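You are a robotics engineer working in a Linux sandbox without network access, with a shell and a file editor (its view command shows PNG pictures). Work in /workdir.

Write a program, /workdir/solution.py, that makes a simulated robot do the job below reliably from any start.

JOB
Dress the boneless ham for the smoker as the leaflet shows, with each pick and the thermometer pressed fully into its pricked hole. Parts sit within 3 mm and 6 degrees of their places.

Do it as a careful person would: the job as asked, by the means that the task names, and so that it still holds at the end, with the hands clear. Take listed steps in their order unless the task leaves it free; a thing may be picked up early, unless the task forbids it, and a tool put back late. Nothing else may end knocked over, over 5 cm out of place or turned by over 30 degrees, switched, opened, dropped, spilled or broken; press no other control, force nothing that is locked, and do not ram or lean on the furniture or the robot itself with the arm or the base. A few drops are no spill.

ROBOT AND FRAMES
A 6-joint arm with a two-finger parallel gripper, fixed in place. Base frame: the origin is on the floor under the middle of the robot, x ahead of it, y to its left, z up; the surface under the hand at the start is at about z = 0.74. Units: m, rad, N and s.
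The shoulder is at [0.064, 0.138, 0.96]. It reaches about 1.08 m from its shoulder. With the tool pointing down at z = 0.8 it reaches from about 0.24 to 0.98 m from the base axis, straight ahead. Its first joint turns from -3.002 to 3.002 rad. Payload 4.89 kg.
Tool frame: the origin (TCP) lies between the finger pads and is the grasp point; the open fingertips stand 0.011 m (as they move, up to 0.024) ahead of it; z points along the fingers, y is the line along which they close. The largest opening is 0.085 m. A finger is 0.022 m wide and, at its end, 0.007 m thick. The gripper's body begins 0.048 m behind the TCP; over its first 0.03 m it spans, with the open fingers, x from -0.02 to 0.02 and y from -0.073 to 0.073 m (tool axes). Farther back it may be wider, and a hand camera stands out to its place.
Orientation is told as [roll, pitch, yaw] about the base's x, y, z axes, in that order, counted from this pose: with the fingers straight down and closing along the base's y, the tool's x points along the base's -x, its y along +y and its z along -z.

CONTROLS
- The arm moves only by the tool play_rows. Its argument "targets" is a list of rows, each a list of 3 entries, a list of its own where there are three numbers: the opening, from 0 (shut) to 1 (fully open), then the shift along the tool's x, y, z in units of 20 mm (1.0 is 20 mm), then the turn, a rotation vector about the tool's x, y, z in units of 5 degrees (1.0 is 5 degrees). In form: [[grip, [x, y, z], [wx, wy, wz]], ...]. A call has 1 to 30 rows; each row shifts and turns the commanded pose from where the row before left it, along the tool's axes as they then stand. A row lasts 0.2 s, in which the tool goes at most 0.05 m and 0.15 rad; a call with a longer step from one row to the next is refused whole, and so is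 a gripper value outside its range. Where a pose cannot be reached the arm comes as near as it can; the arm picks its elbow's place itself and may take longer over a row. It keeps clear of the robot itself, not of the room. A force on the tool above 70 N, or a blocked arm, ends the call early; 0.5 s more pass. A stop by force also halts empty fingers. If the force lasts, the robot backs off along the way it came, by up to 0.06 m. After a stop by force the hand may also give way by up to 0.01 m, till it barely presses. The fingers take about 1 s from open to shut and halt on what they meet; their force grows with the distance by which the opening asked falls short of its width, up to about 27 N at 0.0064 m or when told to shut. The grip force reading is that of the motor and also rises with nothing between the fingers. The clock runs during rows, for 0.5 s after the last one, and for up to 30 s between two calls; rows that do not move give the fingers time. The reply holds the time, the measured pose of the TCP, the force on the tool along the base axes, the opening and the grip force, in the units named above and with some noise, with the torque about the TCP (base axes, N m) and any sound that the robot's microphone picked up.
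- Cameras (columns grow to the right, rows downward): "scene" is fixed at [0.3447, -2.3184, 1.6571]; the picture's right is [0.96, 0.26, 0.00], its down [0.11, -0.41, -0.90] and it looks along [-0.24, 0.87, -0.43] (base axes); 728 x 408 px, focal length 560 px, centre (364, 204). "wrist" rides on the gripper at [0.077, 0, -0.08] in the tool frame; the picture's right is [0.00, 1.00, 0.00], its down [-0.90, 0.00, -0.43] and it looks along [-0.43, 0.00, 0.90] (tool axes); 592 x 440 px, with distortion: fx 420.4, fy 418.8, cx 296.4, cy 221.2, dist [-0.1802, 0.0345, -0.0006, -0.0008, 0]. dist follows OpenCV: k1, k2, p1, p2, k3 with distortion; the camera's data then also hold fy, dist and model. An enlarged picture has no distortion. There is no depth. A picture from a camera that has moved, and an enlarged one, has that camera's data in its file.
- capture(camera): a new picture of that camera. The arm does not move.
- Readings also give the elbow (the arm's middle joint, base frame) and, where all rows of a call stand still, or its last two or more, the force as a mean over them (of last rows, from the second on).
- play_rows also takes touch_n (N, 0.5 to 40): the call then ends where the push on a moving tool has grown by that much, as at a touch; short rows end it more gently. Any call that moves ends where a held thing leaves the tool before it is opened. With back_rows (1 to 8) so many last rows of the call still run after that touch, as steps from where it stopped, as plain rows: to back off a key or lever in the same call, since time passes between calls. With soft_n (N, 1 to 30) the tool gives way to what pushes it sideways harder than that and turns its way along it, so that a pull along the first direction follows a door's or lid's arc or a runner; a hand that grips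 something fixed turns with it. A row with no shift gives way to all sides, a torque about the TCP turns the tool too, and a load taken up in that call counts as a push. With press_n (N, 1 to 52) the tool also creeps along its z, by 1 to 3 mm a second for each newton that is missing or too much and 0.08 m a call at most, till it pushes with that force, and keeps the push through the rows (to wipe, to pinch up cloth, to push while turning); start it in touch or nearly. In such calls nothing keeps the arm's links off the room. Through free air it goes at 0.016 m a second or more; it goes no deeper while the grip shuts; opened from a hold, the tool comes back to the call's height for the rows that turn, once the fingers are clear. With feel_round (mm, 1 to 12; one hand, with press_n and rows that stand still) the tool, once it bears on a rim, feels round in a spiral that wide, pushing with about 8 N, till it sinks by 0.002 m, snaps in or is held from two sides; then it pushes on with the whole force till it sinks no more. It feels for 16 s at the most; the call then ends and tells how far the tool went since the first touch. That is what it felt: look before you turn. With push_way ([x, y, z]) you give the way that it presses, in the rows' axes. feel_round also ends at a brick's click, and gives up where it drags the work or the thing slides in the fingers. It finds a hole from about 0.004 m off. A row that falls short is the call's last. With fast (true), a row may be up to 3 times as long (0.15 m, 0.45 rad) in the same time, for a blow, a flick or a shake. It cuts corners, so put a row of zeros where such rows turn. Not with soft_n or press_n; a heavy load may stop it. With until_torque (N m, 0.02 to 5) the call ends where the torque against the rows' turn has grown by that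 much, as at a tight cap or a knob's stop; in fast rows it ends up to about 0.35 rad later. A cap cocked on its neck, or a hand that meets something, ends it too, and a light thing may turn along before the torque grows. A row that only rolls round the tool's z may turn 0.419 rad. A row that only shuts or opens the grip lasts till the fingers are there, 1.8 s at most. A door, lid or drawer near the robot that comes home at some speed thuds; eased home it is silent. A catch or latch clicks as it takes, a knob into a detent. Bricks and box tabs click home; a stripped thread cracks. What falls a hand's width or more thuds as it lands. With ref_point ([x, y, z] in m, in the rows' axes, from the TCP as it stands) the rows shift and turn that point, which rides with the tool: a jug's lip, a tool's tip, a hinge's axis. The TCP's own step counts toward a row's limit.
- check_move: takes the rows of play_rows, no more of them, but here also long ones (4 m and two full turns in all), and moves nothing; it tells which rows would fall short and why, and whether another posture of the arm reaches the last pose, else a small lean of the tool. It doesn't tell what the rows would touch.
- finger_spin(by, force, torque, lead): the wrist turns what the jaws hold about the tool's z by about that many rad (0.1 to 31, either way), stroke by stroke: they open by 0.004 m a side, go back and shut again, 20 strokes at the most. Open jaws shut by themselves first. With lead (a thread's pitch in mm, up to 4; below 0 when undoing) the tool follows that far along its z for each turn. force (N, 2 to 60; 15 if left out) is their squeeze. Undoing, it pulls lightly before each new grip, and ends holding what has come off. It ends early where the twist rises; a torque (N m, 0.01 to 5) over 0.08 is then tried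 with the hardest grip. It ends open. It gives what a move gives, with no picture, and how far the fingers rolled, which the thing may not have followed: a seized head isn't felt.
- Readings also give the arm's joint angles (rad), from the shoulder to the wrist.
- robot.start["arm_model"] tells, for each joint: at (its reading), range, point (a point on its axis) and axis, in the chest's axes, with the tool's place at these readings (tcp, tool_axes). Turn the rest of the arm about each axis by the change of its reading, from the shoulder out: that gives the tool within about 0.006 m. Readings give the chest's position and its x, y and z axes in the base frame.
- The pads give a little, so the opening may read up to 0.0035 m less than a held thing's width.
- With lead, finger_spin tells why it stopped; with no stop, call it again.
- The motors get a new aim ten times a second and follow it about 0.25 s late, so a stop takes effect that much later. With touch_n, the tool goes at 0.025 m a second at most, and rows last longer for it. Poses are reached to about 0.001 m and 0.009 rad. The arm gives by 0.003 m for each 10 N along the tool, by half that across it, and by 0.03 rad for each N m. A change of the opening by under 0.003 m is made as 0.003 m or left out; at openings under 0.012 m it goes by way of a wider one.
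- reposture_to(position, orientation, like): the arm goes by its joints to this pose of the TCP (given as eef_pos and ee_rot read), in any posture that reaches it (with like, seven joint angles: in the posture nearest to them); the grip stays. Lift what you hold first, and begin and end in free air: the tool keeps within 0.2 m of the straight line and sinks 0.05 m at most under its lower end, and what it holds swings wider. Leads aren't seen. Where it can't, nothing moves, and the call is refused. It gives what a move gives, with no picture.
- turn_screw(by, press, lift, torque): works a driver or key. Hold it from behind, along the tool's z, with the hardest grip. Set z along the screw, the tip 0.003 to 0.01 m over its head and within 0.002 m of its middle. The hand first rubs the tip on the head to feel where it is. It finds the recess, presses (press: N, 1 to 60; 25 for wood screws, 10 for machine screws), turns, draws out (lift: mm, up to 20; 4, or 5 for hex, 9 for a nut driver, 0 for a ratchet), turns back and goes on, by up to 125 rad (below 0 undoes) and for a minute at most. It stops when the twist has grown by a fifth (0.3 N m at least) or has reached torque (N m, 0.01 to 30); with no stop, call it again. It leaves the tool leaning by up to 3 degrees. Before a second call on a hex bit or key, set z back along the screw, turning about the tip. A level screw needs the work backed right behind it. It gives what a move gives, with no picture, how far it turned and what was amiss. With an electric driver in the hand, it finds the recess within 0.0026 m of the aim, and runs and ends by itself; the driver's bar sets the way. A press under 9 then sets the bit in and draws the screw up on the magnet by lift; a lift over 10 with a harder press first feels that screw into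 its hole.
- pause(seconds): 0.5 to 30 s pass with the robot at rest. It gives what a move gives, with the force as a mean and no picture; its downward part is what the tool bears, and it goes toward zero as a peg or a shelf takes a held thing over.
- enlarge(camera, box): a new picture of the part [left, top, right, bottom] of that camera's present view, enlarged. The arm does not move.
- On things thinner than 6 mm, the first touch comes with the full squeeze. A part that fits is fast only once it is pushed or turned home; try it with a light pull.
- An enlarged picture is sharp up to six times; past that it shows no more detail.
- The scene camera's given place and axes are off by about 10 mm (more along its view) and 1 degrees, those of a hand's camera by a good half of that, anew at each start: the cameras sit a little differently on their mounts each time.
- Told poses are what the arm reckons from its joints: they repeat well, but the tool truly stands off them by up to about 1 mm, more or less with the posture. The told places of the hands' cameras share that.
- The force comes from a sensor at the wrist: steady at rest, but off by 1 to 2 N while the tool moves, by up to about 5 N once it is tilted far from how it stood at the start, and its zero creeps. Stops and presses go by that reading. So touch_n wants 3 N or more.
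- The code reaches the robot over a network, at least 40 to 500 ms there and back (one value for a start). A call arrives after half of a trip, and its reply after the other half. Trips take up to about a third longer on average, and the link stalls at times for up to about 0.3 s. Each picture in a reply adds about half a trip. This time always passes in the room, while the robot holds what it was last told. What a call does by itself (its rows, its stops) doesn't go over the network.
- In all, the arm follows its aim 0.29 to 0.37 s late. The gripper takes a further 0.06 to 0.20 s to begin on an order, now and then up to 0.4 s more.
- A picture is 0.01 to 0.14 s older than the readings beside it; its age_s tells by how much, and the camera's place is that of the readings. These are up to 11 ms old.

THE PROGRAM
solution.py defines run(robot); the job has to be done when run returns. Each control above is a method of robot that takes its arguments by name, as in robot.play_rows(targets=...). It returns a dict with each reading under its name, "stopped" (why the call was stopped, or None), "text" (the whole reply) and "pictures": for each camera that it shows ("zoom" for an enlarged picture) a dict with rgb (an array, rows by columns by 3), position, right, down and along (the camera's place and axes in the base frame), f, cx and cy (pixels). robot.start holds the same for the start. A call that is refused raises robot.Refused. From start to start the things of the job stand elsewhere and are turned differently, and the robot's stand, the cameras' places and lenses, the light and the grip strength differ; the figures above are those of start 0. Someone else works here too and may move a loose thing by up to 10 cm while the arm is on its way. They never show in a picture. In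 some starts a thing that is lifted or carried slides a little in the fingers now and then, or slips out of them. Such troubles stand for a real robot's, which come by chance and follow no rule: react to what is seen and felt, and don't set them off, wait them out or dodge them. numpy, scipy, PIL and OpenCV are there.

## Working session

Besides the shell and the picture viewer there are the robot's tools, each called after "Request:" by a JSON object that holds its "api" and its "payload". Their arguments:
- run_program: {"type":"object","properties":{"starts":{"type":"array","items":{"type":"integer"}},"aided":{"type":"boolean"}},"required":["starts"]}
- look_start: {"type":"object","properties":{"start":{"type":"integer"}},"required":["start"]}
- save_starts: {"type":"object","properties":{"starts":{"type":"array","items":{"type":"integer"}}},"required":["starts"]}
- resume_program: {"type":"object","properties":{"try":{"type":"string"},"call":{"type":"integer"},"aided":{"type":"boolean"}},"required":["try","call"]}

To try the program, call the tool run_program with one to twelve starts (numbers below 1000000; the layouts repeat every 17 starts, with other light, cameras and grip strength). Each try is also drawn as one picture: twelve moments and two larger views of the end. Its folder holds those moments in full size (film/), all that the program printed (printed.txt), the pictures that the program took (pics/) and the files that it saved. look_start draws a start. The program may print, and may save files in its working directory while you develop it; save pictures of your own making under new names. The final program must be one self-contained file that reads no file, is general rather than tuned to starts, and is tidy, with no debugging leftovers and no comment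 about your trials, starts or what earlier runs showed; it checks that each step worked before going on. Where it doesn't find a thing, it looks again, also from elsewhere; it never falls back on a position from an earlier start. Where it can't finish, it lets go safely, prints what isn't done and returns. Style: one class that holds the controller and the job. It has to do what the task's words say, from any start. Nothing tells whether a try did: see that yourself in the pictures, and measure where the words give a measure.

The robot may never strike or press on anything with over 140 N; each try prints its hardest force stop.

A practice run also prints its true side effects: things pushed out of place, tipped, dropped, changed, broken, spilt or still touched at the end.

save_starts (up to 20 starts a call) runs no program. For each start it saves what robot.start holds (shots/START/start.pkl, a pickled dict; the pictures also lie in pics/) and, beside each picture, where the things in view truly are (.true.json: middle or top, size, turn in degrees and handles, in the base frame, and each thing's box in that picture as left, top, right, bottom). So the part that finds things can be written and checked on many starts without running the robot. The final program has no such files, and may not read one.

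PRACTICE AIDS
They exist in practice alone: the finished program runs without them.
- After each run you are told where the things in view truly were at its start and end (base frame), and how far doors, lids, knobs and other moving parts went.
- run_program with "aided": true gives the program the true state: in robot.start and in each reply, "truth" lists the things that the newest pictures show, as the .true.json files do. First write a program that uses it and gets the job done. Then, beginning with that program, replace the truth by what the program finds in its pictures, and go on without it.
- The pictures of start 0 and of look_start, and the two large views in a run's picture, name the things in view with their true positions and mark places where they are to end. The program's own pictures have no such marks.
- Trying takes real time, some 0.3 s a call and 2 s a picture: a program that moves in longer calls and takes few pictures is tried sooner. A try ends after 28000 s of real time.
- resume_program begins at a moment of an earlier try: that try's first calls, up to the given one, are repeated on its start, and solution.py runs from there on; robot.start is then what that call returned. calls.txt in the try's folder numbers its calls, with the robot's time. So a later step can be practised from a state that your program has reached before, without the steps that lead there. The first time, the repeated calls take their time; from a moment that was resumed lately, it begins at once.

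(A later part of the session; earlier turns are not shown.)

```bash
cd /workdir; cat src/00_head.py
```

```text
"""Dress the ham as the leaflet shows: four pineapple rings round the diagonal holes, a cherry
pick through each, four kumquat picks in the outer holes, then the thermometer in the middle.

Everything is found with the hand camera, which is first calibrated on the ham's pricked holes.
Lengths are in metres, angles in radians.
"""
import itertools
from types import SimpleNamespace as Record

import cv2
import numpy as np
from scipy.optimize import least_squares
from scipy.spatial import ConvexHull
from scipy.spatial.transform import Rotation

MM = 0.001
DEG = np.pi / 180
EX, EY, UP = np.eye(3)

# The hand: its axes when pointing down, the line of its fingers, its largest opening and its camera's nominal mount.
TOOL_DOWN = np.diag([-1.0, 1.0, -1.0])
FINGERS = np.array([0.0, 0.0, 1.0])
WIDEST = 85 * MM
LENS = np.array([77, 0, -80]) * MM
LENS_AXES = Rotation.from_euler("YZ", [-25.5, 90], degrees=True).as_matrix()
TABLE_HEIGHT = 0.74

# The ham's holes about the middle of its top, and the leaflet's steps with the holes they use.
HAM_HOLES = np.array([[0, 0, 0], [41.5, 41.5, 0], [-41.5, 41.5, 0], [41.5, -41.5, 0],
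                      [-41.5, -41.5, 0], [0, 76, 0], [83, 0, 0], [-83, 0, 0], [0, -76, 0]]) * MM
HAM_TOP = 102 * MM
STEPS = [("ring", (1, 2, 3, 4)), ("cherry", (1, 2, 3, 4)), ("kumquat", (5, 6, 7, 8)),
         ("thermometer", (0,))]

# The carving board with its two racks and its block (x, y and z spans, z from the table).
BOARD_BOXES = np.array([[[-380, 380], [-150, 150], [-30, 12]], [[179, 211], [-109, 109], [-30, 52]],
                        [[244, 276], [-109, 109], [-30, 52]], [[317, 353], [-18, 18], [-30, 66]]]) * MM
RACK_HOLES = np.array([[x, y, 52] for x in (195, 260) for y in (-90, -30, 30, 90)]
                      + [[335, 0, 66]]) * MM

# Where the arm keeps out, about the board: the window's wall with its sill, the back wall and its shelf.
WALLS = np.array([[[-1500, -610], [-2000, 2000], [-300, 1500]], [[-2000, 2000], [490, 1500], [-300, 1500]],
                  [[-2000, 2000], [280, 1500], [690, 1500]]]) * MM

# The leaflet on its stand: width, length and slope.
LEAFLET = (0.42, 0.32, 55 * DEG)

# Parts as solids round an axis that runs from the head (fruit, dial) to the point:
# (form, from, to, radius, bore).
SHAPES = {kind: [(form, *(MM * np.array(size))) for form, *size in pieces] for kind, pieces in {
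    "ring": [("rod", -5.8, 5.8, 34.5, 14.5)],
    "cherry": [("ball", -11, 11, 11, 0), ("rod", -25.3, -12, 6, 0), ("spike", 10, 46, 1.7, 0)],
    "kumquat": [("ball", -14.7, 14.7, 11, 0), ("rod", -29.3, -16, 6, 0), ("spike", 14, 50, 1.7, 0)],
    "thermometer": [("rod", -5.5, 6, 21, 0), ("rod", 6, 50, 5, 0), ("spike", 50, 100, 1.7, 0)],
}.items()}
POINT = 6 * MM

# How far from the head's centre a part's lowest point lies when it is home, and its hole's mouth.
SEAT = {"ring": 6 * MM, "cherry": 10 * MM, "kumquat": 14 * MM, "thermometer": 50 * MM}
CROWN = {"cherry": 26 * MM, "kumquat": 30 * MM, "thermometer": 6 * MM}
KNOB_REST = {"cherry": 20 * MM, "kumquat": 24 * MM}
PICKS = ("cherry", "kumquat")

# Where parts can be gripped: (name, place on the axis, width, skews of the jaws, reluctance).
HEAD_SKEWS, END_SKEWS = (0, -10, 10, -22, 22, -35, 35), (-90, 90, -86, 86, -82, 82, -78, 78)
GRIPS = {"ring": [("head", 0, 69.5, (0,), 0)],
         "cherry": [("head", 0, 22, HEAD_SKEWS, 0), ("knob", -20, 12, (0,), 2), ("ends", 10, 71, END_SKEWS, 2)],
         "kumquat": [("head", 0, 22, HEAD_SKEWS, 0), ("knob", -24, 12, (0,), 2), ("ends", 10, 79, END_SKEWS, 2)],
         "thermometer": [("head", 0, 42, (0,), 0), ("stem", 24, 10, (0,), 1), ("stem", 36, 10, (0,), 2)]}

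# What can be done with a part: set it in, turn it in the jaws first, lay it down elsewhere, or only push it.
PLACE, PIVOT, LAY_DOWN, SWEEP = range(4)

# The gaps that count as free air and as a touch, the way in to a grip, and the range of a close look.
FAR, TOUCH, HOVER, NEARBY = 30 * MM, 1 * MM, 65 * MM, 140 * MM


def unit(v):
    return v / np.maximum(np.linalg.norm(v, axis=-1, keepdims=True), 1e-12)


def turn(vector):
    return Rotation.from_rotvec(vector).as_matrix()


def angle_between(a, b):
    return float(np.arccos(np.clip(a @ b, -1, 1)))


def shortest_turn(a, b):
    return turn(unit(np.cross(a, b)) * angle_between(a, b))


def heading(yaw, dip=0.0):
    """Unit vectors with this bearing that point this far below the level."""
    yaw, dip = np.broadcast_arrays(yaw, dip)
    return np.stack([np.cos(yaw) * np.cos(dip), np.sin(yaw) * np.cos(dip), -np.sin(dip)], -1)


def bearing(v):
    return np.arctan2(v[..., 1], v[..., 0])


def across(axis):
    """Two unit vectors square to the axis and to each other; the first is level if it can be."""
    first = unit(np.cross(axis, UP if abs(axis[2]) < 0.99 else EX))
    return first, np.cross(axis, first)


def hand_axes(yaw, pitch=0.0):
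    return turn(np.multiply.outer(yaw, UP)) @ turn(np.multiply.outer(pitch, EY)) @ TOOL_DOWN


def ramp(values, low, high):
    return np.clip((values - low) / (high - low), 0, 1)


def box_corners(spans):
    return np.array(list(itertools.product(*spans)), float)


def hull_planes(points):
    return np.unique(ConvexHull(points).equations.round(7), axis=0).astype(np.float32)


def convex_solid(points):
    return Record(planes=hull_planes(points), low=points.min(0), high=points.max(0))


def gap_to(planes, points):
    """How far points are outside a convex solid, at least (below zero: inside)."""
    return (points @ planes[:, :3].T + planes[:, 3]).max(-1)


def ray_entry(planes, origin, rays):
    """Where rays enter a convex solid, in multiples of their length; infinite where they miss."""
    rate = rays @ planes[:, :3].T
    rate[np.abs(rate) < 1e-9] = 1e-9
    meet = -(planes[:, :3] @ origin + planes[:, 3]).astype(np.float32) / rate
    near = np.where(rate < 0, meet, -np.inf).max(-1)
    far = np.where(rate > 0, meet, np.inf).min(-1)
    return np.where((near < far) & (near > 0), near, np.inf)


def finger_reach(opening):
    """How far the fingertips stand ahead of the TCP; they swing on links of 57.5 mm."""
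    return np.sqrt((57.5 * MM) ** 2 - (opening / 2 - 5.7 * MM) ** 2) - 33 * MM


def hand_blocks(opening):
    """The hand as eight-cornered blocks in tool axes: pads first, then fingers, links and body."""
    half, tip = opening / 2 / MM, finger_reach(opening) / MM
    knuckle = (61 + 0.1 * half, -66 - 0.55 * half)

    def prism(depth, quad):
        return np.array([[x, y, z] for x in (-depth, depth) for y, z in quad])

    one_side = [prism(11, [(half, tip - 38), (half, tip), (half + 6.8, tip - 38), (half + 6.8, tip)]),
                prism(10, [(half + 6, tip - 38), (half + 6, tip - 6), (half + 12.7, tip - 38),
                           (half + 12, tip - 6)]),
                prism(13.5, [(half + 1, tip - 50), (half + 1, tip - 37), (half + 31, tip - 55),
                             (half + 27, tip - 43)]),
                prism(17, [(7, -80), (half + 1, tip - 48), knuckle, (half + 31, tip - 53)])]
    blocks = [block * [1, side, 1] for block in one_side for side in (1, -1)]
    blocks += [prism(20, [(-43, -105), (-22, -49), (43, -105), (22, -49)]),
               box_corners([(-36, 36), (-36, 36), (-190, -103)]),
               box_corners([(-54, -31), (-14, 14), (-121, -83)]),
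               np.array([[x, y, z] for y in (-14, 14)
                         for x, z in [(37, -118), (86, -80), (37, -126), (100, -108)]]),
               np.array([[x, y, z] for y in (-14, 14)
                         for x, z in [(63, -92), (86, -80), (74, -116), (100, -104)]])]
    return [block * MM for block in blocks]


def block_skin(corners, spacing):
    """Points spread over the faces of an eight-cornered block."""
    cube = corners.reshape(2, 2, 2, 3)
    counts = [int(np.linalg.norm(np.diff(cube, axis=k), axis=-1).max() / spacing) + 2 for k in range(3)]
    grid = box_corners([np.linspace(0, 1, n) for n in counts])
    grid = grid[((grid == 0) | (grid == 1)).any(1)]
    share = np.stack([1 - grid, grid], -1)
    return np.einsum("ni,nj,nk,ijkd->nd", share[:, 0], share[:, 1], share[:, 2], cube)


def part_length(part):
    """From the centre of a part's head to its far end."""
    return SHAPES[part.kind][-1][2]


def part_tip(part):
    return part.at + part_length(part) * part.axis


def moved(part, at, axes):
    return Record(kind=part.kind, at=at + axes @ part.at, axis=axes @ part.axis)


def part_gap(part, points):
    """About how far points are outside a part (below zero: inside)."""
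    offset = points - part.at
    along = offset @ part.axis
    out = np.sqrt(np.maximum((offset ** 2).sum(-1) - along ** 2, 0))
    gaps = []
    for form, low, high, radius, bore in SHAPES[part.kind]:
        middle, half = (low + high) / 2, (high - low) / 2
        if form == "ball":
            gaps.append((np.hypot((along - middle) / half, out / radius) - 1) * radius)
        else:
            if form == "spike":
                radius = radius * np.minimum((high - along) / POINT, 1)
            side = np.maximum(out - radius, bore - out) if bore else out - radius
            gaps.append(np.maximum(side, np.abs(along - middle) - half))
    return np.min(gaps, 0)


def part_skin(part, spacing=3 * MM):
    """Points spread over a part's surface."""
    first, second = across(part.axis)
    points = []
    for form, low, high, radius, bore in SHAPES[part.kind]:
        for share in np.linspace(-1, 1, int((high - low) / spacing) + 2):
            r = radius * np.sqrt(1 - share ** 2) if form == "ball" else radius
            radii = np.arange(r, bore, -2 * spacing) if abs(share) == 1 and r else [r]
            for r in radii:
                angle = np.linspace(0, 2 * np.pi, int(2 * np.pi * r / spacing) + 1, endpoint=False)[:, None]
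                points.append(part.axis * ((low + high) + share * (high - low)) / 2
                              + r * (np.cos(angle) * first + np.sin(angle) * second))
    return part.at + np.vstack(points)


def part_outline(part, eye):
    """Points on the edges that a part shows to this eye, and their normals."""
    axis = part.axis
    first, second = across(axis)
    toward = eye - part.at - axis * ((eye - part.at) @ axis)
    found = []
    for form, low, high, radius, bore in SHAPES[part.kind]:
        if form == "ball":
            stretch = radius * np.eye(3) + ((high - low) / 2 - radius) * np.outer(axis, axis)
            seen_from = np.linalg.solve(stretch, eye - part.at)
            far = np.linalg.norm(seen_from)
            one, two = across(seen_from / far)
            angle = np.linspace(0, 2 * np.pi, 48, endpoint=False)[:, None]
            limb = seen_from / far ** 2 + np.sqrt(1 - far ** -2) * (np.cos(angle) * one + np.sin(angle) * two)
            found.append((limb @ stretch, (np.cos(angle) * two - np.sin(angle) * one) @ stretch))
            continue
        lean = radius / max(np.linalg.norm(toward), 1e-9)
        for side in (1, -1) if lean < 1 else ():
            out = lean * unit(toward) + side * np.sqrt(1 - lean ** 2) * np.cross(axis, unit(toward))
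            along = np.arange(low + MM, high - (POINT if form == "spike" else MM), 1.6 * MM)[:, None]
            found.append((along * axis + radius * out, np.tile(axis, (len(along), 1))))
            if form == "spike":
                share = np.linspace(0.3, 0.85, 6)[:, None]
                found.append((high * axis + share * (radius * out - POINT * axis),
                              np.tile(POINT * axis - radius * out, (len(share), 1))))
        if form == "rod":
            for along, r in itertools.product((low, high), (radius, bore) if bore else (radius,)):
                angle = np.linspace(0, 2 * np.pi, int(12 + r / (0.6 * MM)), endpoint=False)[:, None]
                found.append((along * axis + r * (np.cos(angle) * first + np.sin(angle) * second),
                              np.cos(angle) * second - np.sin(angle) * first))
    offsets, tangents = (np.vstack(x) for x in zip(*found))
    points = part.at + offsets
    rays = unit(eye - points)
    steps = np.r_[0.7, 1.5, 2.5, 4:30:2, 30:112:4][:, None, None] * MM
    shown = part_gap(part, points + steps * rays).min(0) > -0.15 * MM
    return points[shown], unit(np.cross(tangents, rays))[shown]


def overlaps(part, kind, centre):
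    """Whether a head of this kind at this centre would be the same thing as the part, or inside it."""
    if part.kind == kind:
        return np.linalg.norm(part.at - centre) < {"ring": 10, "thermometer": 40}.get(kind, 15) * MM
    return kind != "ring" and part_gap(part, centre) < 2 * MM


def clashing(part, other):
    """Whether two parts that were found would take up the same room."""
    if part.kind == other.kind == "ring":
        return part_gap(other, part_skin(part, 6 * MM)).min() < -4.5 * MM or overlaps(other, "ring", part.at)
    return overlaps(other, part.kind, part.at)


def gaps_to(things, points):
    """The least gap, up to FAR, between each row of points and these solids or parts."""
    flat = points.reshape(-1, 3)
    gaps = np.full(len(flat), FAR, np.float32)
    least, most = flat.min(0) - FAR, flat.max(0) + FAR
    for thing in things:
        solid = hasattr(thing, "planes")
        ends = [thing.low, thing.high] if solid else [thing.at, part_tip(thing)]
        rim = 0 if solid else 35 * MM
        low, high = np.min(ends, 0) - rim, np.max(ends, 0) + rim
        if (low < most).all() and (high > least).all():
            near = np.flatnonzero(flat[:, 2] < high[2] + FAR)
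            near = near[((flat[near] > low - FAR) & (flat[near] < high + FAR)).all(1)]
            for rows in np.array_split(near, len(near) // 10000 + 1):
                gaps[rows] = np.minimum(gaps[rows], gap_to(thing.planes, flat[rows]) if solid
                                        else part_gap(thing, flat[rows]))
    return gaps.reshape(points.shape[:-1]).min(-1)


def crowding(fixed, loose, own):
    """The cost of the hand's gaps to fixed things, to other parts and to the part that it is after."""
    cost = np.maximum(4 - fixed / MM, 0) ** 2 / 5 + np.clip(4 - loose / MM, 0, 3) ** 2 / 2 + 8 * (loose < TOUCH)
    return np.where((fixed > TOUCH) & (own > TOUCH), cost, np.inf)


def carried(at, axes, points):
    """Points given in tool axes, for each of many poses of the tool."""
    return (at[:, None] + points @ axes.transpose(0, 2, 1)).astype(np.float32)


def climb(score, start, spread, rng, count=600, rounds=6):
    """Random search from a start, narrowing round the best tries; gives the best and its score."""
    middle, spread = np.array(start, float), np.array(spread, float)
    for _ in range(rounds):
        tries = middle + spread * rng.standard_normal((count, len(middle)))
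        tries[0] = middle
        scores = score(tries)
        order = np.argsort(-scores)[:count // 25]
        middle, spread = tries[order[0]], np.maximum(tries[order].std(0), 0.35 * spread)
    return middle, float(scores[order[0]])


def spaced(scored, least, apart):
    """The (place, score) pairs over a least score, best first, without those close to a better one."""
    kept = []
    for at, score in sorted(scored, key=lambda pair: -pair[1]):
        if score > least and all(np.linalg.norm(at - other) > apart for other, _ in kept):
            kept.append((at, score))
    return kept


class Trouble(Exception):
    """A step did not go as planned."""


class HamDresser:
    """The controller and the job."""
```

```bash
cd /workdir; cat src/40_plan.py src/50_job.py
```

```text
    # ---------------------------------------------------------------- planning

    def grip_choices(self, part):
        """All the ways to set the jaws on a part, with what each is good for and its cost in free air."""
        first, second = across(part.axis)
        steep = abs(part.axis[2]) > 0.8
        rolls = np.arange(0, 360, 15) if steep else np.add.outer((0, 180), (0, -15, 15, -30, 30)).ravel()
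        tilts = (0, -12, 12) if part.kind == "ring" else (0, -15, 15, -30, 30, -40, 40, -50, 50)
        best_depth = (2 if part.kind == "ring" else 7) * MM
        columns = []
        for name, station, width, skews, reluctance in GRIPS[part.kind]:
            roll, skew, tilt, shift, depth, spare = box_corners(
                [rolls * DEG, np.array(skews) * DEG, np.array(tilts) * DEG, np.array([0, -4, 4, -7, 7]) * MM,
                 np.array([3, 6, 9]) * MM, np.array([14, 8, 4]) * MM]).T
            jaws = (np.cos(skew)[:, None] * (np.cos(roll)[:, None] * first + np.sin(roll)[:, None] * second)
                    + np.sin(skew)[:, None] * part.axis)
            back = unit(UP - jaws * jaws[:, 2:])
            way = -np.cos(tilt)[:, None] * back + np.sin(tilt)[:, None] * np.cross(back, jaws)
            axes = np.stack([np.cross(jaws, way), jaws, way], -1)
            at = (part.at + station * MM * part.axis + shift[:, None] * axes[..., 0]
                  + (depth - finger_reach(width * MM))[:, None] * way)
            ahead, _, along = (part.axis @ axes).T
            lean = np.arctan2(ahead, along)
            square = (name == "head") & (np.abs(skew) < 11 * DEG)
            direct = square & ((lean > 15 * DEG) & (lean < 48 * DEG) | (part.kind == "ring"))
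            pivot = square & (lean > 15 * DEG) & (lean < 117 * DEG) & (shift > -5 * MM) & (part.kind in PICKS)
            span = (name == "ends") * width * MM / 2
            stray, sunk = np.abs(shift) + span * np.abs(ahead), depth - span * np.abs(along)
            stick_free = (name != "head") | ((11 * MM + np.abs(shift)) * np.abs(np.tan(skew)) < 8.5 * MM)
            use = np.select([direct, pivot], [PLACE, PIVOT], LAY_DOWN)
            cost = (reluctance + np.choose(use, [0, 1, 4]) + 3 * np.abs(skew) + 0.6 * np.abs(tilt)
                    + 2 * np.abs(jaws[:, 2]) + stray / (6 * MM) + np.abs(sunk - best_depth) / (6 * MM)
                    + ((14 * MM - spare) / (8 * MM)) ** 2 + direct * (part.kind != "ring") * 2 * np.abs(lean - 30 * DEG)
                    + 0.15 * np.abs(self.roll_of(at, axes)) + 0.25 * self.setbacks * self.rng.random(len(at)))
            keep = (np.abs(jaws[:, 2]) < 0.55) & (stray < 7.5 * MM) & (sunk > 2.2 * MM) & stick_free
            columns.append([x[keep] for x in (cost, at, axes, back, use, np.full(len(at), width * MM),
                                              np.full(len(at), station * MM),
                                              np.minimum(width * MM + spare, WIDEST))])
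        return Record(**dict(zip(("cost", "at", "axes", "back", "use", "width", "station", "opening"),
                                 map(np.concatenate, zip(*columns)))))

    def plan_grip(self, part, most=np.inf, instead=None):
        """The cheapest grip that the hand has room for on a part, or on one thought to lie there instead of it."""
        choices, fixed = self.grip_choices(part), self.obstacles(loose=False)
        others = [other for other in self.loose if other is not (instead or part)]
        tips = np.stack([np.stack([x + 0 * choices.width, side * (choices.opening / 2 + out),
                                   finger_reach(choices.opening)], -1)
                         for x in (-11 * MM, 11 * MM) for side in (1, -1) for out in (0, 6.8 * MM)], 1)
        possible = np.flatnonzero((choices.cost < most) & (gaps_to(fixed, carried(choices.at, choices.axes, tips)) > MM))
        possible = possible[np.argsort(choices.cost[possible])]
        best = None
        for first in range(0, len(possible), 200):
            batch = possible[first:first + 200]
            if choices.cost[batch[0]] >= most:
                break
            bound = np.where(self.reachable(choices.at[batch], choices.axes[batch]), choices.cost[batch], np.inf)
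            for opening in np.unique(choices.opening[batch[bound < most]]):
                rows = (choices.opening[batch] == opening) & (bound < most)
                skin = carried(choices.at[batch[rows]], choices.axes[batch[rows]], self.hand_model(opening).sparse)
                bound[rows] += crowding(gaps_to(fixed, skin), gaps_to(others, skin), gaps_to([part], skin))
            for number in np.argsort(bound):
                if bound[number] >= most:
                    break
                grip = Record(**{name: values[batch[number]] for name, values in vars(choices).items()})
                self.weigh_grip(grip, part, fixed, others)
                if grip.cost < most:
                    best, most = grip, grip.cost - 0.3
        return best

    def weigh_grip(self, grip, part, fixed, others):
        """Adds to a grip's cost for what its way in and out comes close to, and notes the parts in its way."""
        rises = np.array([0, 5, 12, 22, 35, 50, 65])[:, None] * MM * grip.back
        axes = np.tile(grip.axes, (len(rises), 1, 1))
        open_hand = carried(grip.at + rises, axes, self.hand_model(grip.opening).dense).reshape(1, -1, 3)
        shut_hand = carried(grip.at[None], axes[:1], self.hand_model(grip.width).dense)
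        hand = np.hstack([open_hand, shut_hand])
        lifted = gaps_to(fixed, (part_skin(part) + rises[:, None]).astype(np.float32))
        gaps = [gaps_to([other], hand)[0] for other in others] + [FAR]
        grip.blockers = [other for other, gap in zip(others, gaps) if gap < TOUCH]
        grip.cost += (crowding(gaps_to(fixed, hand)[0], min(gaps), gaps_to([part], open_hand)[0])
                      + max(min(lifted[0], 0) - lifted.min(), 0) / (1.5 * MM))
        if not self.reachable(grip.at + rises[-1], grip.axes):
            grip.cost = np.inf

    def pivot_edges(self):
        """Points on the top edges of the racks and the block, each with the bearing that leads off its edge."""
        for box, side in itertools.product(BOARD_BOXES[1:], range(4)):
            outward, along = heading(side * np.pi / 2), heading((side + 1) * np.pi / 2)
            depth, length = np.abs([outward, along]) @ np.diff(box).ravel() / 2
            for shift in np.linspace(18 * MM - length, length - 18 * MM, 7) if length > 0.05 else [0]:
                edge = box.mean(1) + depth * outward + shift * along
                yield self.on_board(*edge[:2], box[2, 1]), self.board[2] + side * np.pi / 2

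    def plan_pivot(self):
        """Poses that rest the held pick's knob on an edge and swing the hand round the fruit."""
        held, dip = self.held, 25 * DEG
        start = np.arctan2(held.axis[0], held.axis[2])
        fixed, plans = self.obstacles(loose=False), []
        for edge, yaw in self.pivot_edges():
            centre = edge + KNOB_REST[held.kind] * heading(yaw, dip) + 6 * MM * heading(yaw, dip - np.pi / 2)
            resting = part_skin(Record(kind=held.kind, at=centre, axis=heading(yaw, dip)))
            free_end = resting[(resting - centre) @ heading(yaw, dip) > 0]
            if gaps_to(fixed, free_end[None])[0] < 4 * MM:
                continue
            for end in np.array([30, 38, 46]) * DEG:
                leans = np.linspace(start, end, 14)
                ahead, way = heading(yaw, dip + leans - np.pi / 2), heading(yaw, dip + leans)
                axes = np.stack([ahead, np.cross(way, ahead), way], -1)
                at = centre - axes @ held.at
                if not self.reachable(at + [[[0, 0, 0]], [[0, 0, 0.04]]], axes).all():
                    continue
                hand = carried(at[::-3], axes[::-3], self.hand_model(self.opening).dense)
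                gap = gaps_to(fixed, hand).min()
                room = min(gaps_to(self.loose, hand).min(), gaps_to(self.loose, resting[None])[0])
                if gap > 1.5 * MM and room > 3 * MM:
                    cost = (end / (8 * DEG) + max(4 - gap / MM, 0) + max(15 - room / MM, 0) / 5
                            + 0.3 * abs(self.roll_of(at[0], axes[0])) + 2 * np.linalg.norm(at[0] - self.at))
                    plans.append((cost, at, axes))
        if not plans:
            raise Trouble("there is no free edge to turn the pick on")
        return min(plans, key=lambda plan: plan[0])[1:]

    def plan_placing(self, centre):
        """The best pose in which to hold the part upright with its head at this centre, or a little higher."""
        held = self.held
        yaw, rise = box_corners([np.arange(0, 360, 7.5) * DEG, np.array([0, 2, 4, 6]) * MM]).T
        axes = turn(yaw[:, None] * UP) @ shortest_turn(TOOL_DOWN @ held.axis, -UP) @ TOOL_DOWN
        at = centre + rise[:, None] * UP - axes @ held.at
        gap = np.minimum(self.clearance(at, axes, self.opening), self.clearance(at, axes, self.release_opening()))
        roll = self.roll_of(at, axes)
        cost = (np.maximum(8 - gap / MM, 0) + 3 * np.maximum(2.5 - gap / MM, 0) + 1.6 * rise / MM
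                + 0.3 * np.abs(roll - self.roll_of(self.aim, self.aim_axes)) + 2 * np.maximum(np.abs(roll) - 2.4, 0))
        good = self.reachable(at, axes) & self.reachable(at + 0.06 * UP, axes) & (gap > TOUCH)
        if not good.any():
            raise Trouble(f"the hand has no room to set the {held.kind} in")
        best = np.where(good, cost, np.inf).argmin()
        return at[best], axes[best]

    def release_opening(self):
        return min(self.opening + 11 * MM, WIDEST)

    def plan_lay_down(self):
        """A pose from which to let go of the held part so that it comes to lie in the open."""
        held = self.held
        spots = self.placed(self.board, box_corners([(-0.33, -0.29, -0.25, -0.21), (-0.09, -0.045, 0, 0.045, 0.09), (0.012,)]))
        spots = np.vstack([spots, self.placed(self.board, box_corners([(-0.46, 0.46), (-0.12, -0.04, 0.04), (0,)]))])
        yaw, pitch = box_corners([np.arange(0, 360, 20) * DEG, np.arange(-60, 61, 10) * DEG]).T
        axes = hand_axes(yaw, pitch)
        lowest = [(points @ axes[:, 2].T).min(0) for points in
                  (part_skin(held), self.hand_model(self.opening).dense - MM * UP)]
        height = MM - np.minimum(lowest[0], lowest[1] - 1.5 * MM)
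        middle = held.at + held.axis * part_length(held) / 4
        fall = height + axes[:, 2] @ held.at - SHAPES[held.kind][0][3] * (held.kind != "ring")
        slope = np.abs(axes[:, 2] @ held.axis)
        unease = fall / (5 * MM) + 3 * (1 - slope if held.kind == "ring" else slope) + np.abs(pitch)
        room = np.min([np.full(len(spots), 0.1)] + [part_gap(other, spots) for other in self.loose], 0)
        cost = unease + 40 * (0.1 - room[:, None]) + 3 * np.linalg.norm(spots - self.on_board(-0.26, 0), axis=1)[:, None]
        at = spots[:, None] + height[:, None] * UP - (axes @ middle) * [1, 1, 0]
        axes = np.broadcast_to(axes, (*cost.shape, 3, 3))
        cost = cost + 0.3 * np.abs(self.roll_of(at, axes)) + 0.3 * self.rng.random(cost.shape)
        cost[~(self.reachable(at, axes) & self.reachable(at + 0.06 * UP, axes))] = np.inf
        clear = []
        for flat in np.argsort(cost, axis=None)[:1500]:
            pose = at.reshape(-1, 3)[flat], axes.reshape(-1, 3, 3)[flat]
            hand = carried(pose[0][None], pose[1][None], self.hand_model(self.release_opening()).dense)
            lying = moved(held, *pose)
            walls = self.walls(self.loose)
            if (cost.flat[flat] < np.inf and gaps_to(self.obstacles(), hand)[0] > MM and gaps_to(walls, hand)[0] > 8 * MM
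                    and gaps_to(walls, part_skin(lying)[None])[0] > 15 * MM):
                regrip = self.plan_grip(lying, most=5)
                clear.append(pose)
                if regrip and regrip.use != LAY_DOWN:
                    return pose
                if len(clear) > 30:
                    break
        if not clear:
            raise Trouble(f"there is no room to lay the {held.kind} down")
        return clear[0]

    def sweeps(self, part, way, axes, aside):
        """The pushes that the closed fingertips have room for along one line, each with its cost and outcome."""
        fixed, others = self.obstacles(loose=False), [other for other in self.loose if other is not part]
        skin, hand = part_skin(part), self.hand_model(0.0).dense
        tips, hand = hand[hand[:, 2] > -15 * MM] @ axes.T, hand @ axes.T
        drop = min(part.at[2] - skin[:, 2].min(),
                   *(ray_entry(solid.planes, part.at, -UP[None])[0] for solid in self.solids.values()))
        level = part.at + (finger_reach(0) + 4 * MM - drop) * UP + aside * np.cross(UP, way)
        approach = level + np.arange(-120, 0, 2)[:, None] * MM * way
        apart = gaps_to([part], approach[:, None] + tips)
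        start, contact = approach[(apart < 5 * MM).argmax() - 1], approach[(apart < 0).argmax()]
        way_in = start + np.arange(0, HOVER, 0.01)[:, None] * UP
        if (apart.min() > 0 or gaps_to(fixed, (start + hand)[None])[0] < 1.5 * MM
                or not self.reachable(way_in, axes).all()
                or gaps_to(self.obstacles(), way_in[:, None] + hand).min() < 1.5 * MM):
            return
        shifts = np.arange(0, 0.19, 0.01)[:, None] * way
        hands, skins = (contact + shifts)[:, None] + hand, skin + shifts[:, None]
        gaps, scraping = np.minimum.accumulate(gaps_to(fixed, hands)), gaps_to(fixed, skins)
        jostled = [(np.minimum(gaps_to([other], hands), gaps_to([other], skins)) < 0) for other in others]
        free = np.logical_and.accumulate(
            (gaps > 1.5 * MM) & (scraping > min(scraping[0], 0) - 1.5 * MM) & self.on_work_top(part.at + shifts, 0.07)
            & self.reachable(contact + shifts, axes) & self.reachable(contact + shifts + HOVER * UP, axes))
        for step in np.flatnonzero(free)[2:]:
            pushed = Record(kind=part.kind, at=part.at + shifts[step], axis=part.axis)
            room = gaps_to(self.walls(others), pushed.at[None, None])[0]
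            blockers = [other for other, met in zip(others, jostled) if met[1:step + 1].any()]
            cost = (step / 5 + max(4 - gaps[step] / MM, 0) + 2.5 * len(blockers) + abs(aside) / (5 * MM)
                    - room / (3 * MM) + 0.3 * abs(self.roll_of(start, axes)) + self.setbacks * self.rng.random())
            yield Record(cost=cost, use=SWEEP, start=start, end=contact + shifts[step], axes=axes, pushed=pushed,
                         blockers=blockers)

    def plan_sweep(self, part):
        """A straight push with the closed fingertips that brings a part to where it can be gripped."""
        lines = itertools.product(self.board[2] + np.arange(0, 360, 30) * DEG, np.arange(4) * np.pi / 2,
                                  np.array([0, -3, 3, -6, 6, -9, 9]) * MM)
        plans = [plan for yaw, quarter, aside in lines
                 for plan in self.sweeps(part, heading(yaw), hand_axes(yaw + quarter), aside)]
        plans.sort(key=lambda plan: plan.cost)
        tried = []
        for plan in plans:
            if len(tried) < 10 and all(np.linalg.norm(plan.pushed.at - at) > 15 * MM for at in tried):
                tried.append(plan.pushed.at)
                if self.plan_grip(plan.pushed, 7, instead=part):
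                    return plan
        return plans[0] if plans else None

    def plan_access(self, part):
        """A grip or a sweep for a part, and the loose part that should be moved out of its way first, if any."""
        for plan_for in (self.plan_grip, self.plan_sweep):
            plan = plan_for(part)
            for blocker in plan.blockers if plan else []:
                grip = self.plan_grip(blocker)
                if grip and not grip.blockers:
                    return plan, blocker
            if plan and (plan.use == SWEEP or not plan.blockers):
                return plan, None
        raise Trouble(f"the hand has no room to get at the {part.kind}")

    def walls(self, parts):
        """The things that stand up from the table and the board, and these parts."""
        return [solid for name, solid in self.solids.items() if name not in ("table", "board")] + parts

    # ---------------------------------------------------------------- handling the parts

    def holding(self):
        return self.opening > self.asked + 0.8 * MM and self.squeeze > 1.5

    def close_jaws(self, width):
        """Closes in one stroke, to a firm hold that stays well short of crushing the food."""
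        self.set_grip(width - (7 if width > 60 * MM else 4.7) * MM)

    def take(self, part, grip, views):
        """Picks a part up, after a last look that it still lies as it did."""
        self.asked = grip.opening
        self.travel(grip.at + HOVER * grip.back, grip.axes)
        view = self.picture()
        alone = self.seen_near(view, part, 2 * MM * np.array(across(unit(part.at - view.at))),
                               2 * DEG * np.array(across(part.axis)))
        in_sight = self.visible(view, part_outline(part, view.at)[0]).mean() > 0.5
        if in_sight and (alone.match < 0.2 or np.linalg.norm(alone.at - part.at) > 2.5 * MM):
            raise Trouble(f"the {part.kind} has moved")
        at = grip.at + (self.fit_edges([*views, view], part, 1.5 * MM).at - part.at) * [1, 1, 0]
        if not self.feel(at, grip.axes) and np.linalg.norm(self.at - at) > 2.5 * MM:
            self.lift(grip.back)
            raise Trouble(f"the fingers met something on the way to the {part.kind}")
        reached = self.at
        self.close_jaws(grip.width)
        if not self.holding() or self.opening > grip.width + 6 * MM:
            self.set_grip(grip.opening)
            self.lift(grip.back)
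            raise Trouble(f"the jaws missed the {part.kind}")
        self.loose = [other for other in self.loose if other is not part]
        self.held = moved(part, (at - reached - grip.at) @ grip.axes, grip.axes.T)
        self.held.at[1] = -grip.station * self.held.axis[1]
        self.lift(grip.back)
        self.check_held()

    def check_held(self):
        if not self.holding():
            kind, self.held = self.held.kind, None
            raise Trouble(f"the {kind} slipped out of the fingers")

    def let_go(self):
        part = moved(self.held, self.at, self.axes)
        self.set_grip(self.release_opening())
        self.held = None
        self.lift()
        return part

    def lay_down(self):
        at, axes = self.plan_lay_down()
        self.travel(at + 40 * MM * UP, axes)
        self.check_held()
        self.feel(at, axes, force=4.0)
        self.loose.append(self.let_go())

    def sweep(self, part, plan):
        """Pushes a part that can't be gripped into the open."""
        self.asked = 0.0
        self.travel(plan.start + HOVER * UP, plan.axes)
        self.set_grip(0)
        if self.feel(plan.start, force=5.0):
            self.feel(plan.end, step=4 * MM)
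            part.at = plan.pushed.at + (self.at - plan.end) * [1, 1, 0]
            self.feel(self.aim + 3 * MM * unit(plan.start - plan.end))
        self.lift()

    def pivot(self):
        """Turns the held pick in the jaws, till it points nearly along the fingers."""
        at, axes = self.plan_pivot()
        self.travel(at[0] + 20 * MM * UP, axes[0])
        self.check_held()
        way_in = self.line(at[0], axes[0], 4 * MM)
        self.play([*way_in[0][:-1], *at], [*way_in[1][:-1], *axes], touch_n=12.0)
        swing = Rotation.from_matrix(axes[0].T @ self.axes).as_rotvec()[1]
        self.held.axis = turn(-swing * EY) @ self.held.axis
        self.lift(height=40 * MM)
        self.check_held()
        if self.held.axis[2] < np.cos(50 * DEG):
            raise Trouble("the hand met something while it turned the pick")

    def bring_over(self, centre, height, give):
        """Holds the part upright this high over a centre, measures it there, and gives the pose for the centre."""
        for attempt in range(4):
            at, axes = self.plan_placing(centre)
            self.travel(at + (height + 10 * MM * attempt) * UP, axes)
            self.check_held()
            seen, match = self.see_held(give)
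            if match < 0.22:
                continue
            head = at + axes @ self.held.at
            change, self.held = np.linalg.norm(part_tip(seen) - part_tip(self.held)), seen
            if change < (3 + 0.6 * attempt) * MM:
                axes = shortest_turn(axes @ self.held.axis, -UP) @ axes
                return head - axes @ self.held.at, axes
        raise Trouble(f"the {self.held.kind} can't be made out in the hand")

    def go_exactly(self, at, axes):
        """Goes to a pose, and counts the next move from where the tool has truly come to rest."""
        self.move(at, axes, step=8 * MM)
        self.aim = self.at

    def set_ring(self, hole):
        at, axes = self.bring_over(self.holes[hole] + SEAT["ring"] * UP, 35 * MM, FINGERS)
        self.go_exactly(at + 4 * MM * UP, axes)
        self.feel(at, force=4.0, step=MM)
        return self.let_go()

    def stick_in(self, hole):
        """Sets the held pick or thermometer part way into its hole, and lets it sink."""
        depth, give = (18 if self.held.kind in PICKS else 25) * MM, FINGERS
        for along in np.array([0, 2.5, -2.5, 0, 4.5, -4.5, 6.5, -6.5]) * MM:
            centre = self.holes[hole] + (part_length(self.held) - depth) * UP
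            at, axes = self.bring_over(centre, depth + 20 * MM, give)
            at, give = at + along * unit((axes @ (part_tip(self.held) - LENS)) * [1, 1, 0]), self.held.axis
            mouth = np.r_[at[:2], (self.holes[hole] - axes @ part_tip(self.held))[2]]
            self.go_exactly(mouth + 4 * MM * UP, axes)
            if self.feel(mouth - 6 * MM * UP, force=3.5, step=MM):
                self.feel(at, force=5.0, step=2 * MM)
            if self.at[2] < mouth[2] - 9 * MM:
                seen, match = self.see_held(give)
                slid, swung = np.linalg.norm(seen.at - self.held.at), angle_between(seen.axis, self.held.axis)
                if match > 0.2 and slid < 5 * MM and swung < 18 * DEG:
                    return self.let_go()
            self.lift(height=mouth[2] + 20 * MM - self.aim[2])
        raise Trouble(f"the {self.held.kind} did not find its hole")

    def press_home(self, part, hole):
        """Presses a standing pick or thermometer down with the closed fingertips, till it sits."""
        seated = Record(kind=part.kind, at=self.holes[hole] + SEAT[part.kind] * UP, axis=-UP)
        top = seated.at + (finger_reach(0) + CROWN[part.kind]) * UP
        axes = hand_axes(np.arange(0, 360, 10) * DEG)
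        at = np.tile(top, (len(axes), 1))
        self.loose = [other for other in self.loose if other is not part]
        cost = (np.maximum(10 - self.clearance(at, axes, 0.0) / MM, 0)
                + np.abs(self.roll_of(at, axes) - self.roll_of(self.aim, self.aim_axes)))
        axes = axes[np.where(self.reachable(at, axes), cost, np.inf).argmin()]
        self.loose.append(part)
        proud = max(part.at[2] - seated.at[2], 0)
        self.asked = 0.0
        self.travel(top + (proud + 15 * MM) * UP, axes)
        self.set_grip(0)
        self.go_exactly(top + (proud + 4 * MM) * UP, axes)
        snaps = self.snaps
        for force in (17.0, 27.0):
            self.feel(top - 14 * MM * UP, force=force, step=max(1.2 * MM, (proud + 18 * MM) / 28))
            short = self.at[2] - top[2]
            if self.snaps > snaps or short < -2.5 * MM:
                break
        self.lift(height=proud + 40 * MM)
        if abs(short) > 2.5 * MM:
            raise Trouble(f"the {part.kind} did not go home")
        self.loose.pop()
        self.home[part.kind, hole] = seated

    # ---------------------------------------------------------------- the job

    def hole_reached(self, part, holes):
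        """The hole that a ring lies neatly round, or that a pick or the thermometer stands in."""
        for hole in holes:
            off = part.at - self.holes[hole] - SEAT[part.kind] * UP
            if part.kind == "ring":
                if np.linalg.norm(off[:2]) < 1.8 * MM and abs(off[2]) < 4 * MM and part.axis[2] < -0.995:
                    return hole
            elif self.hole_under(part) == hole and off[2] > -6 * MM:
                return hole
        return None

    def choose_part(self, kind):
        """The loose part of this kind that is easiest to pick up; any that lies on the ham goes first."""
        parts = [part for part in self.loose if part.kind == kind]
        on_ham = [part for part in self.loose if part.at[2] > self.ham.at[2] and np.linalg.norm(part.at - self.ham.at) < 0.14]
        if on_ham:
            return on_ham[0]
        if not parts:
            raise Trouble(f"no loose {kind} is to be seen")
        best, most = parts[self.rng.integers(len(parts))], np.inf
        for part in parts:
            grip = self.plan_grip(part, most)
            if grip:
                best, most = part, grip.cost - 0.3
        return best

    def advance(self, kind, holes):
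        """Brings one part of this kind to one of these holes, or at least nearer to that."""
        part, views = self.examine(self.choose_part(kind))
        if part.kind != kind or self.hole_reached(part, holes) is None:
            plan, blocker = self.plan_access(part)
            if blocker:
                part, views = self.examine(blocker)
                plan, blocker = self.plan_access(part)
            if plan.use == SWEEP:
                return self.sweep(part, plan)
            if blocker:
                raise Trouble(f"the {part.kind} is hemmed in")
            self.take(part, plan, views)
            if part.kind != kind or plan.use == LAY_DOWN:
                return self.lay_down()
            if plan.use == PIVOT:
                self.pivot()
            part = self.set_ring(holes[0]) if kind == "ring" else self.stick_in(holes[0])
            part = self.find_released(part, holes[0])
        hole = self.hole_reached(part, holes)
        if hole is None:
            raise Trouble(f"the {kind} did not stay at its hole")
        if kind == "ring":
            self.loose = [other for other in self.loose if other is not part]
            self.home[kind, hole] = part
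        else:
            self.press_home(part, hole)
        self.setbacks = 0

    def recover(self):
        """Frees the hand and looks the work place over anew."""
        self.settle()
        if self.reachable(self.aim + 30 * MM * UP, self.aim_axes):
            self.lift(height=30 * MM)
        if self.held and self.holding():
            return self.lay_down()
        self.held = None
        self.asked = WIDEST
        self.survey()

    def missing(self, kind, holes):
        return [hole for hole in holes if (kind, hole) not in self.home]

    def do_steps(self):
        """Works through the leaflet in its order, checking the ham after each step."""
        trouble = None
        while self.tries < 60 and self.setbacks < 8:
            try:
                if trouble:
                    self.recover()
                    trouble = None
                kind, holes = next((step for step in STEPS if self.missing(*step)), STEPS[-1])
                self.tries += 1
                if self.missing(kind, holes):
                    self.advance(kind, self.missing(kind, holes))
                if not self.missing(kind, holes):
                    self.inspect()
                    if not any(self.missing(*step) for step in STEPS):
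                        return
            except Trouble as new:
                trouble = new
                self.setbacks += 1
                print(f"Trying again: {new}.")
        raise Trouble("too many tries have failed")

    def withdraw(self):
        """Lays down what is still held and takes the hand clear of the work."""
        try:
            if self.held:
                self.lay_down()
            self.move(np.r_[self.aim[:2], max(self.aim[2], TABLE_HEIGHT + 0.27)])
        except (Trouble, self.robot.Refused) as trouble:
            print(f"The hand could not withdraw: {trouble}.")
        self.set_grip(WIDEST)

    def dress(self):
        try:
            self.find_work_place()
            self.do_steps()
            print("The ham is dressed.")
        except (Trouble, self.robot.Refused) as trouble:
            left = ", ".join(f"{len(self.missing(*step))} x {step[0]}" for step in STEPS if self.missing(*step))
            print(f"Not done ({trouble}). Still to be placed: {left}.")
        self.withdraw()


def run(robot):
    HamDresser(robot).dress()
```

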